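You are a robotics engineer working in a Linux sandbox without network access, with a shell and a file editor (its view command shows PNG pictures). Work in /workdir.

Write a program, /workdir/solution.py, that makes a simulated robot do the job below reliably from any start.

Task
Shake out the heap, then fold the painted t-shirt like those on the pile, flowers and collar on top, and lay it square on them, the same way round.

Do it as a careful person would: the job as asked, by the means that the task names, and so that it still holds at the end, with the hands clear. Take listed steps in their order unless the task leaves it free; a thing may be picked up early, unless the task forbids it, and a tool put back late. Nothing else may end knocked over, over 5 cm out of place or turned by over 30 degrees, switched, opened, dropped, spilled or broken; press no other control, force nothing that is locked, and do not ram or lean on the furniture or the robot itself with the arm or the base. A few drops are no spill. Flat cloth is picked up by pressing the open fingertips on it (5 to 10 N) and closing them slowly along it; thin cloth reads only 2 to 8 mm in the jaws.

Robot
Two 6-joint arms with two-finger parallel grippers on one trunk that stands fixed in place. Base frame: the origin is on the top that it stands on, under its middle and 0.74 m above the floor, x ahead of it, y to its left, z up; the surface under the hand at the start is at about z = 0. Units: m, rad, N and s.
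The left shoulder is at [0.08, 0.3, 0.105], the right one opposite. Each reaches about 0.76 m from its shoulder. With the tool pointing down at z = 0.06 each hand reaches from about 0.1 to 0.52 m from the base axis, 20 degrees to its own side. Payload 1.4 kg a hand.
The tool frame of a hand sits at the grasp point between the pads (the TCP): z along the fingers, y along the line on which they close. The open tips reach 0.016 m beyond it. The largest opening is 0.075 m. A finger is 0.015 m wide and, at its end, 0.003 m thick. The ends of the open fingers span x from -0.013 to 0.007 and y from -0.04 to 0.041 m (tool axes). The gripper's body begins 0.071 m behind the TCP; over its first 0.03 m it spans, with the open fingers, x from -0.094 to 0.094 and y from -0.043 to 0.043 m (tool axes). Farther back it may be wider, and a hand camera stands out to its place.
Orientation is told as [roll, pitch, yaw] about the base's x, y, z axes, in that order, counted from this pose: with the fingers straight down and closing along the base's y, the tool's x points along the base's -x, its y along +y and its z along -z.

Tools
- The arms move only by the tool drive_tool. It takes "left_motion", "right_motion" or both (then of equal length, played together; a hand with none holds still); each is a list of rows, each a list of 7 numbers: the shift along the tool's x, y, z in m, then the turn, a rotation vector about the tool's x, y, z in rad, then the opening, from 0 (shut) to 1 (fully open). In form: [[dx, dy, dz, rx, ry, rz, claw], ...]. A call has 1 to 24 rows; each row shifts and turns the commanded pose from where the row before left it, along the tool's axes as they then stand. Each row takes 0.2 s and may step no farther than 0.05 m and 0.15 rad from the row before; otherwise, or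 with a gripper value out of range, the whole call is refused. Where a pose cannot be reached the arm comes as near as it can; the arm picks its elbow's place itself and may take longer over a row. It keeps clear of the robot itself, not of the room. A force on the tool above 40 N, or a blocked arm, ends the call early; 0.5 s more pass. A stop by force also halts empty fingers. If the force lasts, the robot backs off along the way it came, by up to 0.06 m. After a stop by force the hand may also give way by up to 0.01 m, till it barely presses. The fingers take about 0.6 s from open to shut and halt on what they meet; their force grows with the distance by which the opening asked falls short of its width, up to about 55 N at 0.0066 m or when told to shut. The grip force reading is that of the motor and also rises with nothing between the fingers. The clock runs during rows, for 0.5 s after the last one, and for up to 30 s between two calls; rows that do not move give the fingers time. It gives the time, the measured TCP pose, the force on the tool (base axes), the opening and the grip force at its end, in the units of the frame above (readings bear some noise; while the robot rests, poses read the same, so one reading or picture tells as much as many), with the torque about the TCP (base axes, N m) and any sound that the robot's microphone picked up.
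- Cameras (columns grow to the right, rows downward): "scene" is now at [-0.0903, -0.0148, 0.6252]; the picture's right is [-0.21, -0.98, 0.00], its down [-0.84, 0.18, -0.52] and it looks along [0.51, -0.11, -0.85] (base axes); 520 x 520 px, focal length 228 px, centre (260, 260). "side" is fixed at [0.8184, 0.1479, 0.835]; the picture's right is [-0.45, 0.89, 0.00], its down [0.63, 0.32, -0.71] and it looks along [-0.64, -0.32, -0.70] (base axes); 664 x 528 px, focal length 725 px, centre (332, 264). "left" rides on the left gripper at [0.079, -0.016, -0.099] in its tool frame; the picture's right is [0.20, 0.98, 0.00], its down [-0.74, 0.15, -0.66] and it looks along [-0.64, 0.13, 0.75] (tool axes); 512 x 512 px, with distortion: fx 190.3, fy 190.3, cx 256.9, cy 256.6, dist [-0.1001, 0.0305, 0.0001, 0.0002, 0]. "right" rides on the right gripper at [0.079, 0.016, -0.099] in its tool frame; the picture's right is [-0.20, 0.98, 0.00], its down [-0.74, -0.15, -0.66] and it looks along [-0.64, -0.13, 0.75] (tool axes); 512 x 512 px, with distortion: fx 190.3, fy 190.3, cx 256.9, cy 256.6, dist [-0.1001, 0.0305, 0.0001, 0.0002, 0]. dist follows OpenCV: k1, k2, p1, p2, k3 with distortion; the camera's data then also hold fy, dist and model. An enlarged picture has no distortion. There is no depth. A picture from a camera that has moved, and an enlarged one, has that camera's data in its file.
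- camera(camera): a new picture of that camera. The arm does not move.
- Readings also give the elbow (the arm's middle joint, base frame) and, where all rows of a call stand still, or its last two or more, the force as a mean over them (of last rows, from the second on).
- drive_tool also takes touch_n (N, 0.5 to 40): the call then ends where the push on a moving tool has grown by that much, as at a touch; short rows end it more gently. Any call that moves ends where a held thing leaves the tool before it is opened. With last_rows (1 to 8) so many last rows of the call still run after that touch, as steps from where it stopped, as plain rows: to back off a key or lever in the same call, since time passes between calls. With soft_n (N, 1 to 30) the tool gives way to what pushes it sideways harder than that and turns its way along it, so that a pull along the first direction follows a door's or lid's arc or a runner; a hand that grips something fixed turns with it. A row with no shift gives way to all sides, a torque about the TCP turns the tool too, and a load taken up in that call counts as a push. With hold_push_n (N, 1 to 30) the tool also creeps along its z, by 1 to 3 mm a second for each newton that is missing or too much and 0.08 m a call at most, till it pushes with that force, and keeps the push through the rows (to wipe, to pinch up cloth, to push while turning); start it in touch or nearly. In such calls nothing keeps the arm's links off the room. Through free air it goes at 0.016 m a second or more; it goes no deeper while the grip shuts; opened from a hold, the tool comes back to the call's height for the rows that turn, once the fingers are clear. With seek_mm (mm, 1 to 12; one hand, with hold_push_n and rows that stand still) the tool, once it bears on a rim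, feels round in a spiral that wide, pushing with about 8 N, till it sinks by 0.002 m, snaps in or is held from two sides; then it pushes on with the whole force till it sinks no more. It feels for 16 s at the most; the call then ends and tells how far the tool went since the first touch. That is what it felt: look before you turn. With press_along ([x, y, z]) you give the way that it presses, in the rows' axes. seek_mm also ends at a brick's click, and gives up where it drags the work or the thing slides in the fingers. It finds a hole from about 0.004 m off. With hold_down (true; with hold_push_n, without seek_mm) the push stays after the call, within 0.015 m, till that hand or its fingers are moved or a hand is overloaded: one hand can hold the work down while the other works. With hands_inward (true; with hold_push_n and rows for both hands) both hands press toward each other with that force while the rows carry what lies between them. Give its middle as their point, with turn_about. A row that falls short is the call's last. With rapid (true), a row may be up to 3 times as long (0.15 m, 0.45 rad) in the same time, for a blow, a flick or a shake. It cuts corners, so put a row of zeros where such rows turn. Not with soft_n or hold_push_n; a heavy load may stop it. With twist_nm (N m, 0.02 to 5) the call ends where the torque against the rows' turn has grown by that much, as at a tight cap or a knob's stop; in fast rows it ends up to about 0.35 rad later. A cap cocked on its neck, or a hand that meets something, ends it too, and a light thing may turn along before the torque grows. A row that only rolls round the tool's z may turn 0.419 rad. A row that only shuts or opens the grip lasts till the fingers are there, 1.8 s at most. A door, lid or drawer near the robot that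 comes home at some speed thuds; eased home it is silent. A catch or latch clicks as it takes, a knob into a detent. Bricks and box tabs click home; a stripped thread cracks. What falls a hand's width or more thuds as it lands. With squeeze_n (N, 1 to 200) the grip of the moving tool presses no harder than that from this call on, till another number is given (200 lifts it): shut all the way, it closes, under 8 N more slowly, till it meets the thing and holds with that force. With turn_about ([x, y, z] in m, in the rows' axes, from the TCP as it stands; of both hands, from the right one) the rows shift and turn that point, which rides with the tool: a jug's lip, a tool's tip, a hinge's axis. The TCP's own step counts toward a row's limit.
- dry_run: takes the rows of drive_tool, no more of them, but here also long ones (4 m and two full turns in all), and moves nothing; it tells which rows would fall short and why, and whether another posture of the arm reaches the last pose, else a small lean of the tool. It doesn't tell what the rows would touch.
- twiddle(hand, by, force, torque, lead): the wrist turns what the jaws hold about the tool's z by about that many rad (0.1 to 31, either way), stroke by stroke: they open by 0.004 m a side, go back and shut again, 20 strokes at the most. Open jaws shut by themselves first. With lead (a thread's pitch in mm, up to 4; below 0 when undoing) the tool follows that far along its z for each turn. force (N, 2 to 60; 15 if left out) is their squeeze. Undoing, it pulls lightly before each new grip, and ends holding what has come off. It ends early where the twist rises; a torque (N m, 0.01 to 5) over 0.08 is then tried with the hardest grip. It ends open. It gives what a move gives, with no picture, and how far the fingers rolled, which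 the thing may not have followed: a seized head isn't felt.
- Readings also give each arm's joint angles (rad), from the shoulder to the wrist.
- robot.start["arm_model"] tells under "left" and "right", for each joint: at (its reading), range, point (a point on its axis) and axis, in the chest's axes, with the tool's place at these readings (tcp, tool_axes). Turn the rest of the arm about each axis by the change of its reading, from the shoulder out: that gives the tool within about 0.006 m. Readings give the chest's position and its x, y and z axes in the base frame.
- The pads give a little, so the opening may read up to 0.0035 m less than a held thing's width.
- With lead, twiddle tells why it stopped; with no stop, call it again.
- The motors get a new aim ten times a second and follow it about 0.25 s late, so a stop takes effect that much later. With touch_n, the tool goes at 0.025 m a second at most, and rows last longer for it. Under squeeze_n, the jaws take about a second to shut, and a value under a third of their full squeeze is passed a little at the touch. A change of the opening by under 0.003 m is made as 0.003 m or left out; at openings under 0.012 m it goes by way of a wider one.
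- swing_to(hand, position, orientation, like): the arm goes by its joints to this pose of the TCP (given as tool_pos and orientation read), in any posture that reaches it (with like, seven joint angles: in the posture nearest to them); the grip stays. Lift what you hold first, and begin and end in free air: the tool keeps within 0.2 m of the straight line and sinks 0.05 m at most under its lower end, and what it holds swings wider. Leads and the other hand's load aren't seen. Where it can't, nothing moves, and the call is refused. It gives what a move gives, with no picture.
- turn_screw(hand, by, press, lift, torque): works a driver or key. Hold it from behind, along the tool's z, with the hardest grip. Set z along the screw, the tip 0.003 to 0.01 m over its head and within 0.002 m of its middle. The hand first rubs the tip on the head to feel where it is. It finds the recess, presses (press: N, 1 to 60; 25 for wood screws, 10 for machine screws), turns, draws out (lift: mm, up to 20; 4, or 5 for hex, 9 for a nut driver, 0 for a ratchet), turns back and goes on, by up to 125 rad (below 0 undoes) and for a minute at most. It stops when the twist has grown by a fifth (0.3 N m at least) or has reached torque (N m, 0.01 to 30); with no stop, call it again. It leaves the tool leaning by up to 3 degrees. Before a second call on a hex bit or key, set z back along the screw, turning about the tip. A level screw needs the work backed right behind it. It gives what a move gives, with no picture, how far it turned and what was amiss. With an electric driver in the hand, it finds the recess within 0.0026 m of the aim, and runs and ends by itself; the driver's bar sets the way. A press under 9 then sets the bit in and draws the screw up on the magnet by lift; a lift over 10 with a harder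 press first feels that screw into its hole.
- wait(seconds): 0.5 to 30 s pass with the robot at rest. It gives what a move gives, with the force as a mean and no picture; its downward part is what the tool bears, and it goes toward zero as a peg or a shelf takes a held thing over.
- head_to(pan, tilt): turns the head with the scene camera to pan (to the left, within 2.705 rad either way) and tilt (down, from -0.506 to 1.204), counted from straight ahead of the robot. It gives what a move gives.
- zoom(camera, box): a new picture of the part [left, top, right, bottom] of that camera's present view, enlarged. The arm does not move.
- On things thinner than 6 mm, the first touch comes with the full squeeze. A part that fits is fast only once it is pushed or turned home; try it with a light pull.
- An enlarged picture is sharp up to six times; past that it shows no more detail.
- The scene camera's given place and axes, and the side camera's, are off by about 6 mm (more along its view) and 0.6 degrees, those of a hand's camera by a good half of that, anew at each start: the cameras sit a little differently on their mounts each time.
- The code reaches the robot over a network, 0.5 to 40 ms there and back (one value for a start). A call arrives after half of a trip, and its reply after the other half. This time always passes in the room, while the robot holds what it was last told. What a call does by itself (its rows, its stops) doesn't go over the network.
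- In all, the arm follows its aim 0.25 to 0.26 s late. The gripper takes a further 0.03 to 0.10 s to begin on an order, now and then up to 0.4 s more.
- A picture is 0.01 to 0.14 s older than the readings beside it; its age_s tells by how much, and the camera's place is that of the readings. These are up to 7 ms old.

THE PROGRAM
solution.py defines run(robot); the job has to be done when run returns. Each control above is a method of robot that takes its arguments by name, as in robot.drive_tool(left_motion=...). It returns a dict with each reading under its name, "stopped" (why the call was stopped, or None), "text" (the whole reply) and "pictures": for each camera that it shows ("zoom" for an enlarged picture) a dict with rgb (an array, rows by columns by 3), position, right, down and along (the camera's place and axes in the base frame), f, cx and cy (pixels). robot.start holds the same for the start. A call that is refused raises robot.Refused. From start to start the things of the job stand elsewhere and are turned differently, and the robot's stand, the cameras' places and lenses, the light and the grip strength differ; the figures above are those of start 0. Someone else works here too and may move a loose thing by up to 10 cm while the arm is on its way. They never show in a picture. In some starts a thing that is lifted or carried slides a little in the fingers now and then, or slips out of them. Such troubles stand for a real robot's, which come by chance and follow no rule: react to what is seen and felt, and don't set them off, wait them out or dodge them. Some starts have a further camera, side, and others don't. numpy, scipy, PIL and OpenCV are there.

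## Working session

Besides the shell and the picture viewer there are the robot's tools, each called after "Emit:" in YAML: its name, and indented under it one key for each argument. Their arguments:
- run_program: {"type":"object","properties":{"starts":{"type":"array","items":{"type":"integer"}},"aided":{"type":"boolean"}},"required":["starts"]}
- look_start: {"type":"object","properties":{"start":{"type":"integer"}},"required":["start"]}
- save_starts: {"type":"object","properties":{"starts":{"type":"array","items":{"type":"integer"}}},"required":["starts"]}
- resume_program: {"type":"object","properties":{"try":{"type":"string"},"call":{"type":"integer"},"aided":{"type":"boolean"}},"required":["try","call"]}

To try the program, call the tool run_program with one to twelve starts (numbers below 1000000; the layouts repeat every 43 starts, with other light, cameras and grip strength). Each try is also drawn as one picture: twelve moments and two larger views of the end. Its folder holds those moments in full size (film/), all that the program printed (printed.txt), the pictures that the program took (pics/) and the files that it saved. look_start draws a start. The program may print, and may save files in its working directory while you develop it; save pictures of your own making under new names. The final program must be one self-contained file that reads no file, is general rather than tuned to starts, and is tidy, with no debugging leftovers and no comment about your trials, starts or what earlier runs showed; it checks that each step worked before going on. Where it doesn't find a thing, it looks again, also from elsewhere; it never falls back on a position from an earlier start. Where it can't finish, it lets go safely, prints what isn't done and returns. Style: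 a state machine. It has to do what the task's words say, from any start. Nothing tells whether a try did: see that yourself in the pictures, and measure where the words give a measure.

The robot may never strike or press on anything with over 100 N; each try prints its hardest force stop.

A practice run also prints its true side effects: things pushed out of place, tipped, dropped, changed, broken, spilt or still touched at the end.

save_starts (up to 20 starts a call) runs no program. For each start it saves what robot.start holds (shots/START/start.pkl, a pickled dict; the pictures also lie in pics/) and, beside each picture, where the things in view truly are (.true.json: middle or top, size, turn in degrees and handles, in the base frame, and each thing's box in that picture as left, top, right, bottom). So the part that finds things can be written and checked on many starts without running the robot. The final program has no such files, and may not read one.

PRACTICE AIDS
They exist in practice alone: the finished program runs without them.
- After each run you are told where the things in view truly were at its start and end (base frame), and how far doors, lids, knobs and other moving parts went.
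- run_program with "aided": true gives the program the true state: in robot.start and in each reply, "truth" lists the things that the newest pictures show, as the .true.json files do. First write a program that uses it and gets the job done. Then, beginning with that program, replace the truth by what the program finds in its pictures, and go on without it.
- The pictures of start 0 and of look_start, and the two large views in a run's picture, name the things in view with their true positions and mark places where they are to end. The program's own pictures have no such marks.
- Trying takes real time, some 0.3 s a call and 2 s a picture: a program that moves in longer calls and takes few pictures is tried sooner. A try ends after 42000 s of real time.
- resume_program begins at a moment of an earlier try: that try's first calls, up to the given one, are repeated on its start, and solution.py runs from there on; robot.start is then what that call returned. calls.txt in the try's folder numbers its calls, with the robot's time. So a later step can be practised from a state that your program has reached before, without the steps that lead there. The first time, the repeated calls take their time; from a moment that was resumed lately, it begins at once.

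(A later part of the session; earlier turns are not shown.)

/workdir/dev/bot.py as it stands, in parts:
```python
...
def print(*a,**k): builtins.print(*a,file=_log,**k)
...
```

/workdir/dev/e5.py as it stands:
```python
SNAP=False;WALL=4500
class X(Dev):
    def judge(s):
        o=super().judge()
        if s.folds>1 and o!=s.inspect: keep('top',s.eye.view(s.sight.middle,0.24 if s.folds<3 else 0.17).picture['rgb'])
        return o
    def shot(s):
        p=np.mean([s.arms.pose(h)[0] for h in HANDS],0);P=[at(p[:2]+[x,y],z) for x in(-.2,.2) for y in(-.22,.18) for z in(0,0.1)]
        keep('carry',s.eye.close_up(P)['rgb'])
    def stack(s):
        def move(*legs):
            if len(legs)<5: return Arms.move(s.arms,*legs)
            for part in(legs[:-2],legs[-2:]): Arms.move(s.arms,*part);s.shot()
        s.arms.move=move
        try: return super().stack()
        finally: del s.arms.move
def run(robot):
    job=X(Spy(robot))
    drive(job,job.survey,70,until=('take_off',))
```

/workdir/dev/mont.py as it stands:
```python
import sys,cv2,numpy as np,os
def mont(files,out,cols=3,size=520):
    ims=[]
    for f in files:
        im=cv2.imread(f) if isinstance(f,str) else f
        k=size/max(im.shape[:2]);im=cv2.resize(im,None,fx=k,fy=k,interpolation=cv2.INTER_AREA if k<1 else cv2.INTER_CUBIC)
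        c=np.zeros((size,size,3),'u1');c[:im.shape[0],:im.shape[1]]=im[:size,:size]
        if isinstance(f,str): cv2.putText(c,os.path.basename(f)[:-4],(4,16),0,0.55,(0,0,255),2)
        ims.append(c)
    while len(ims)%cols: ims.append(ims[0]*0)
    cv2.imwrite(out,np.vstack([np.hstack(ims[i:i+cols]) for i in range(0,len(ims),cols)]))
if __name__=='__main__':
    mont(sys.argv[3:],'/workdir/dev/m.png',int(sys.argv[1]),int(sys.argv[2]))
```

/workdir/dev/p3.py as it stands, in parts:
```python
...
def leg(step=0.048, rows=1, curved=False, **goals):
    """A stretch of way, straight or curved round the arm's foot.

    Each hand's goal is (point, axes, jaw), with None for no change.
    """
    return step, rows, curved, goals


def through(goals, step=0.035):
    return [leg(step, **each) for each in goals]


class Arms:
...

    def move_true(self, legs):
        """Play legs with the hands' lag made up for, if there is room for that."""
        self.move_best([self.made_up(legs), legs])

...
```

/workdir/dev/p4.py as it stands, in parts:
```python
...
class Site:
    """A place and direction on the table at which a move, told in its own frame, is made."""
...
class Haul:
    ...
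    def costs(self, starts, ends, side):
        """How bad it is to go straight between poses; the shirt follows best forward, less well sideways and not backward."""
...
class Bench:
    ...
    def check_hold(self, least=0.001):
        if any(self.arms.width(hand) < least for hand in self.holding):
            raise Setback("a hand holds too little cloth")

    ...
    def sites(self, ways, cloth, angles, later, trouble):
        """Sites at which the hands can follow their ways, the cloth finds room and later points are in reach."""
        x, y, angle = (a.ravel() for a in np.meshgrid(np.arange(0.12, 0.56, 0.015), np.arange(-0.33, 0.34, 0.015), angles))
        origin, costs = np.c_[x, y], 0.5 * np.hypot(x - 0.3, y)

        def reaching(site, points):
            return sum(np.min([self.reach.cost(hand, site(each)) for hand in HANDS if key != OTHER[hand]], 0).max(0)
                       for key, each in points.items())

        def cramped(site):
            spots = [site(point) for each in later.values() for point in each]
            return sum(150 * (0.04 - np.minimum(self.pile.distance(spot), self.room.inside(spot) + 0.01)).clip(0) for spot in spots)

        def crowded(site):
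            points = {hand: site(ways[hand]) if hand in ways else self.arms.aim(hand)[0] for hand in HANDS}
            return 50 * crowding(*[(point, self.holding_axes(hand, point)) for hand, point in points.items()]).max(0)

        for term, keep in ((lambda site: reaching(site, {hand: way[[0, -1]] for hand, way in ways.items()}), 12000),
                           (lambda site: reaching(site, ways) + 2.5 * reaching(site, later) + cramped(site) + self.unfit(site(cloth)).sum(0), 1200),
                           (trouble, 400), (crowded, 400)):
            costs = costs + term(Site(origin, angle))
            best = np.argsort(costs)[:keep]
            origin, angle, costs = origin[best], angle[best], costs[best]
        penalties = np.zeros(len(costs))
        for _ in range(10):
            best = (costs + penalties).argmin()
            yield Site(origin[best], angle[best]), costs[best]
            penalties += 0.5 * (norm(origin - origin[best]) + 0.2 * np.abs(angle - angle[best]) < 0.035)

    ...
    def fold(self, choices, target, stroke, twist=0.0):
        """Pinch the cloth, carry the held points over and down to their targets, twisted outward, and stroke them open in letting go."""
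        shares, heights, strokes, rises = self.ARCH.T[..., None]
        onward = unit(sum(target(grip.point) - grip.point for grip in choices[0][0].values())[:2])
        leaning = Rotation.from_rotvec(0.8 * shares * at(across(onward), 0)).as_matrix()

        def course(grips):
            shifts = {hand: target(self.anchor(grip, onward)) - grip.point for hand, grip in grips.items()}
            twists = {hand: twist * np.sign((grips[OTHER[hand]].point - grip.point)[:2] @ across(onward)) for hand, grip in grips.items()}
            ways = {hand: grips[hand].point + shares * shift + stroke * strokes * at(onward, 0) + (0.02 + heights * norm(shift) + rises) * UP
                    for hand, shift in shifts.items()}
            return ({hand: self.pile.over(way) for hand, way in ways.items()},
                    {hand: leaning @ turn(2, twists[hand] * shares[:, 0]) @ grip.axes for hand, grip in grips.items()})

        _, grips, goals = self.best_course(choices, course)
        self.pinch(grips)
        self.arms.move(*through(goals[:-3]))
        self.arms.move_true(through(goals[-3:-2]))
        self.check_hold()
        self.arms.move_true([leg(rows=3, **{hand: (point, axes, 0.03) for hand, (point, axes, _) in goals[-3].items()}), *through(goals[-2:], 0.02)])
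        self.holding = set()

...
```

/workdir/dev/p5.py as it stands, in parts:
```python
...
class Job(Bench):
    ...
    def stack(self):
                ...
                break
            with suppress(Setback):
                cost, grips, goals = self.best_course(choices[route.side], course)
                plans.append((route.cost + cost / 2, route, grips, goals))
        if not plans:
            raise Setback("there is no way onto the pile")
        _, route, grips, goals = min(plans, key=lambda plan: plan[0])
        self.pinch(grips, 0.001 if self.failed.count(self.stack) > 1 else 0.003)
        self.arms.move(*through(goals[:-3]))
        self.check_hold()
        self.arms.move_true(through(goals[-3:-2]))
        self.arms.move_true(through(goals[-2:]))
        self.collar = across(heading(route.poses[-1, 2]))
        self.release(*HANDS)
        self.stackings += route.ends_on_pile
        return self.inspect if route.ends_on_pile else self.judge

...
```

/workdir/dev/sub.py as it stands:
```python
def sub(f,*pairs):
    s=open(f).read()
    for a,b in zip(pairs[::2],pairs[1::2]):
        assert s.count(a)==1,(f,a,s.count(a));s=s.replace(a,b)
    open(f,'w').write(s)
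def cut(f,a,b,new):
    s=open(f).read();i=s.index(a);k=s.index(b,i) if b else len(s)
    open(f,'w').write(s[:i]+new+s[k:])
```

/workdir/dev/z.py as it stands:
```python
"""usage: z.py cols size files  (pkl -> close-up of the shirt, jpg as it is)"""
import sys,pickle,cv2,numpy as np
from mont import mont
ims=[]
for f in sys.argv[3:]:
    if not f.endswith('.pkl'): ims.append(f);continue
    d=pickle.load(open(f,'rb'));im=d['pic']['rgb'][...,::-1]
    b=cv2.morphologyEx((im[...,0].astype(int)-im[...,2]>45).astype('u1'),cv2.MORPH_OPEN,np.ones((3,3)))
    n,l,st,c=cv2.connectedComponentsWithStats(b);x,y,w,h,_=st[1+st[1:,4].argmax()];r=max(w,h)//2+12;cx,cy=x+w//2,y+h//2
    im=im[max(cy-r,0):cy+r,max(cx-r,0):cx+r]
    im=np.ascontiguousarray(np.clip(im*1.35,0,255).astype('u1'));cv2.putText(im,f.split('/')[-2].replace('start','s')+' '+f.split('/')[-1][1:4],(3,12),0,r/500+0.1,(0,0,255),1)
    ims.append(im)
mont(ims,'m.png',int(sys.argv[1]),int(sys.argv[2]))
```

```bash
cd /workdir/dev; sed -n '/^def apart/,/^class Reach/p' p1.py | head -120; python3 - <<'EOF'
from sub import *
sub('p4.py','''            costs = costs + term(Site(origin, angle))
''','''            for part in np.array_split(np.arange(len(costs)), 24):
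                costs[part] += term(Site(origin[part], angle[part]))
''')
sub('p5.py','''        self.arms.move(*through(goals[:-3]))
        self.check_hold()
        self.arms.move_true(through(goals[-3:-2]))
        self.arms.move_true(through(goals[-2:]))
''','''        for move, part in ((self.arms.move, goals[:-3]), (self.arms.move_true, goals[-3:-2]), (self.arms.move_true, goals[-2:])):
            if part:
                move(*through(part))
                self.check_hold()
''')
sub('p3.py','def move_true(self, legs):','def move_true(self, *legs):')
sub('p4.py','self.arms.move_true(through(goals[-3:-2]))','self.arms.move_true(*through(goals[-3:-2]))',
'''self.arms.move_true([leg(rows=3, **{hand: (point, axes, 0.03) for hand, (point, axes, _) in goals[-3].items()}), *through(goals[-2:], 0.02)])''',
'''self.arms.move_true(leg(rows=3, **{hand: (point, axes, 0.03) for hand, (point, axes, _) in goals[-3].items()}), *through(goals[-2:], 0.02))''')
EOF
grep -n move_true p?.py e?.py; ./mk.sh e3.py e5.py; cat > t71.py <<'EOF'
import sys,resource,tracemalloc,functools
from st import *
tracemalloc.start()
def wrap_(c,n):
    f=getattr(c,n)
    def g(*a,**k):
        tracemalloc.reset_peak();t=time.process_time();o=f(*a,**k);p=tracemalloc.get_traced_memory()[1]/1e6
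        if p>60: print('   MEM',c.__name__,n,round(p),round(time.process_time()-t,1))
        return o
    setattr(c,n,g)
for c,n in((Reach,'__init__'),(Lie,'__init__'),(Bench,'grips'),(Bench,'site'),(Bench,'look'),(Arms,'attitudes'),(Haul,'costs'),(Arms,'find_rest')): wrap_(c,n)
exec(open('t39.py').read());print(resource.getrusage(0).ru_maxrss/1e3)
EOF
python3 t71.py 098_start11/k005_judge 098_start18/k010_judge 098_start11/k003_judge | grep -v course
```

```text
def apart(left, right):
    """The least gap between the two arms in these poses."""
    balls = [forward(hand, inverse(hand, *pose))[2] for hand, pose in zip(HANDS, (left, right))]
    return gap(balls[0], BERTHS, balls[1], BERTHS)


def crowding(left, right):
    """Zero where the two arms keep well clear of each other, else a measure of how near they come."""
    return 1.5 * (0.026 - apart(left, right)).clip(0)


class Room:
    """The table top as four edges, and the walls that stand along some of them."""
    SHELF_DEPTH, SHELF_HEIGHT = 0.115, 0.435

    def __init__(self, normals, offsets, walled):
        self.normals, self.offsets, self.walled = normals, offsets, walled
        self.hemmed_in = {hand: self.from_walls(BASE[hand]) < 0.25 for hand in HANDS}
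        self.pile = None

    def from_walls(self, xy):
        return (self.offsets - xy @ self.normals.T)[..., self.walled].min(-1, initial=1.0)

    def inside(self, xy):
        """How far points lie inside the table's edges."""
        return (self.offsets - np.asarray(xy)[..., :2] @ self.normals.T).min(-1)

    def clearance(self, balls):
        """The least gap between the arm and a wall, or a shelf that the wall may carry."""
        apart = self.offsets[self.walled] - balls[..., 4:, :2] @ self.normals[self.walled].T
        beside, below = apart - self.SHELF_DEPTH, self.SHELF_HEIGHT - balls[..., 4:, 2:]
        shelf = np.where((beside > 0) & (below > 0), np.hypot(beside, below), np.maximum(beside, below))
        return (np.minimum(apart - 0.02, shelf) - BALLS[4:, None]).min((-1, -2), initial=1.0)

    def fault(self, hand, point, axes):
        """Zero where the arm can take a pose in safety, else a measure of what is amiss."""
        q = inverse(hand, point, axes)
        tip, _, balls = forward(hand, q)
        limits = np.maximum(JOINT_LOW + 0.05 - q, q - JOINT_HIGH + 0.05).clip(0).sum(-1)
        limits += self.hemmed_in[hand] * (-q[..., 1]).clip(0)
        low = (BALLS[4:-1] - 0.005 + np.minimum(point[..., 2:], 0) - balls[..., 4:-1, 2]).clip(0).max(-1)
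        if self.pile:
            low += (BALLS[7:-2] - self.pile.clearance(balls[..., 7:-2, :])).clip(0).max(-1)
        own = np.minimum(gap(balls[..., 7:, :], BALLS[7:], balls[..., :4, :], BALLS[:4]) - 0.02,
                         gap(balls[..., 4:, :], BALLS[4:], TRUNK[:, :3], TRUNK[:, 3]) - 0.005)
        outward = point[..., :2] - BASE[hand]
        folded = (0.07 - ((balls[..., 8, :2] - BASE[hand]) * outward).sum(-1) / (norm(outward) + 1e-6)).clip(0)
        return (folded + 0.3 * limits + (norm(tip - point) - 1e-4).clip(0) + low
                + 2 * (0.02 - self.clearance(balls)).clip(0) + (-own).clip(0) + (0.13 - norm(outward)).clip(0))

    def lean(self, hand, point, angles):
        """The attitude leant in or out as little as lets the arm reach the point, and the fault left."""
        angles = np.clip(angles, [-1.2, -1.3, -1.9], [2.2, 1.3, 1.9])
        if self.fault(hand, point, tool_axes(hand, point, angles)) == 0:
            return angles, 0.0
        options = np.tile(angles, (90, 1))
        options[:, 0] = np.linspace(-0.8, 2.0, 90)
        faults = self.fault(hand, point, tool_axes(hand, point, options))
        best = np.argmin(faults * 200 + np.abs(options[:, 0] - angles[0]))
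        return options[best], faults[best]

    def lean_along(self, hand, points, angles):
        """The attitudes along a way, leant smoothly in or out where reach and walls demand it."""
        if self.fault(hand, points, tool_axes(hand, points, angles))[1:].max() < 1e-3:
            return angles
        leans = np.arange(-20, 21) * 0.04
        options = angles[:, None] + leans[:, None] * [1, 0, 0]
        costs = 200 * self.fault(hand, points[:, None], tool_axes(hand, points[:, None], options)) + np.abs(leans)
        costs[0, leans != 0] = np.inf
        costs[-1] *= 20
        change = np.abs(leans[:, None] - leans)
        change = np.where(change < 0.13, 10 * change ** 2, np.inf)
        for i in range(1, len(costs)):
            costs[i] += (costs[i - 1] + change).min(1)
        picks = [costs[-1].argmin()]
        for row in costs[-2::-1]:
            picks.append((row + change[picks[-1]]).argmin())
        return options[np.arange(len(points)), picks[::-1]]


def tool_axes(hand, point, angles):
    """Tool axes from an attitude: outward tilt, sideways tilt and roll in the arm's own plane."""
    angles = np.asarray(angles, float)
    return (turn(2, bearing(np.asarray(point)[..., :2] - BASE[hand])) @ turn(1, np.pi - angles[..., 0])
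            @ turn(0, angles[..., 1]) @ turn(2, angles[..., 2]))


def attitude(hand, point, axes):
    m = turn(2, -bearing(np.asarray(point)[..., :2] - BASE[hand])) @ axes
    return np.stack([np.arctan2(m[..., 0, 2], -m[..., 2, 2]), -np.arcsin(np.clip(m[..., 1, 2], -1, 1)),
                     np.arctan2(m[..., 1, 0], m[..., 1, 1])], -1)


class Reach:
p3.py:163:    def move_true(self, *legs):
p4.py:431:        self.arms.move_true(*through(goals[-3:-2]))
p4.py:433:        self.arms.move_true(leg(rows=3, **{hand: (point, axes, 0.03) for hand, (point, axes, _) in goals[-3].items()}), *through(goals[-2:], 0.02))
p5.py:378:        for move, part in ((self.arms.move, goals[:-3]), (self.arms.move_true, goals[-3:-2]), (self.arms.move_true, goals[-2:])):
built
===== 098_start11/k005_judge
STATE judge
LOOK judge 5.9 area 0.079 pile [0.369 0.403] 228
misfit 5.9
STATE spread
   MEM Bench grips 147 0.2
SITE ['right', 'left'] [0.255 0.015] 15.0 6.59 cpu 12.58
   MEM Arms attitudes 133 1.9
   MEM Arms attitudes 133 1.2
PINCH {'left': (array([0.447, 0.056]), array([0.38, 0.18, 0.42])), 'right': (array([0.15 , 0.101]), array([ 0.02, -0.1 ,  1.73]))}
SPAN 0.42 [[1.2, -0.3, -0.9], [0.9, 0.3, -0.9]] w [0.003, 0.003]
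===== 098_start18/k010_judge
STATE judge
LOOK judge  area 0.036 pile [ 0.604 -0.251] 136
BOX [ 0.295 -0.216] -138.0 [0.171 0.215 0.908 0.017]
misfit 11.1
STATE stack
   MEM Bench grips 150 0.1
   MEM Bench grips 150 0.1
   MEM Haul costs 70 0.1
   MEM Haul costs 70 0.1
   MEM Haul costs 70 0.1
   MEM Haul costs 70 0.1
  route 1 True [ 0.22  -0.22   2.094] 7.9
   MEM Arms attitudes 138 1.7
  route 1 True [ 0.15  -0.185  2.356] 8.7
   MEM Arms attitudes 138 2.1
  route -1 True [ 0.185 -0.22   2.356] 8.8
   MEM Arms attitudes 137 2.2
   MEM Arms attitudes 137 3.0
   MEM Arms attitudes 137 1.7
   MEM Arms attitudes 137 1.8
  route -1 False [ 0.185 -0.22   2.356] 9.1
   MEM Arms attitudes 133 0.6
   MEM Arms attitudes 133 0.4
   MEM Arms attitudes 133 0.5
   MEM Arms attitudes 133 0.5
  route 1 True [ 0.29  -0.22   1.833] 9.4
PINCH {'left': (array([ 0.284, -0.107]), array([ 0.07,  0.3 , -1.62])), 'right': (array([ 0.189, -0.191]), array([-0.2 ,  0.3 , -0.86]))}
===== 098_start11/k003_judge
STATE judge
LOOK judge 8.3 area 0.079 pile [0.369 0.403] 228
misfit 8.3
STATE take_corner
SITE ['left'] [0.3 0. ] -140.0 0.0 cpu 0.16
SITE ['right'] [0.3 0. ] 80.0 0.0 cpu 0.14
PINCH {'left': (array([ 0.401, -0.233]), array([0.73, 0.08, 0.09]))}
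STATE shake_out
LOOK shake_out  area 0.079 pile [0.369 0.403] 228
PINCH {'right': (array([ 0.415, -0.244]), array([ 0.  , -0.  , -1.34]))}
280.576
```

```bash
cd /workdir/dev; python3 - <<'EOF'
from sub import *
sub('p5.py','''                move(*through(part))
                self.check_hold()
''','''                self.check_hold()
                move(*through(part))
''')
EOF
grep -n -A5 '^def gap' p1.py; python3 z.py 6 330 $(ls ../runs/098_start1/k*.jpg | tail -n +2) $(ls ../runs/098_start7/k*.jpg | tail -n +2) $(ls ../runs/098_start16/k*.jpg | tail -n +2 | head -11)
```

```text
139:def gap(these, their_radii, those, radii):
140-    """The least gap between two sets of balls."""
141-    squares = (these ** 2).sum(-1)[..., None] + (those ** 2).sum(-1)[..., None, :] - 2 * these @ those.swapaxes(-1, -2)
142-    return (np.sqrt(np.abs(squares)) - (their_radii[:, None] + radii)).min((-1, -2))
143-
144-
```

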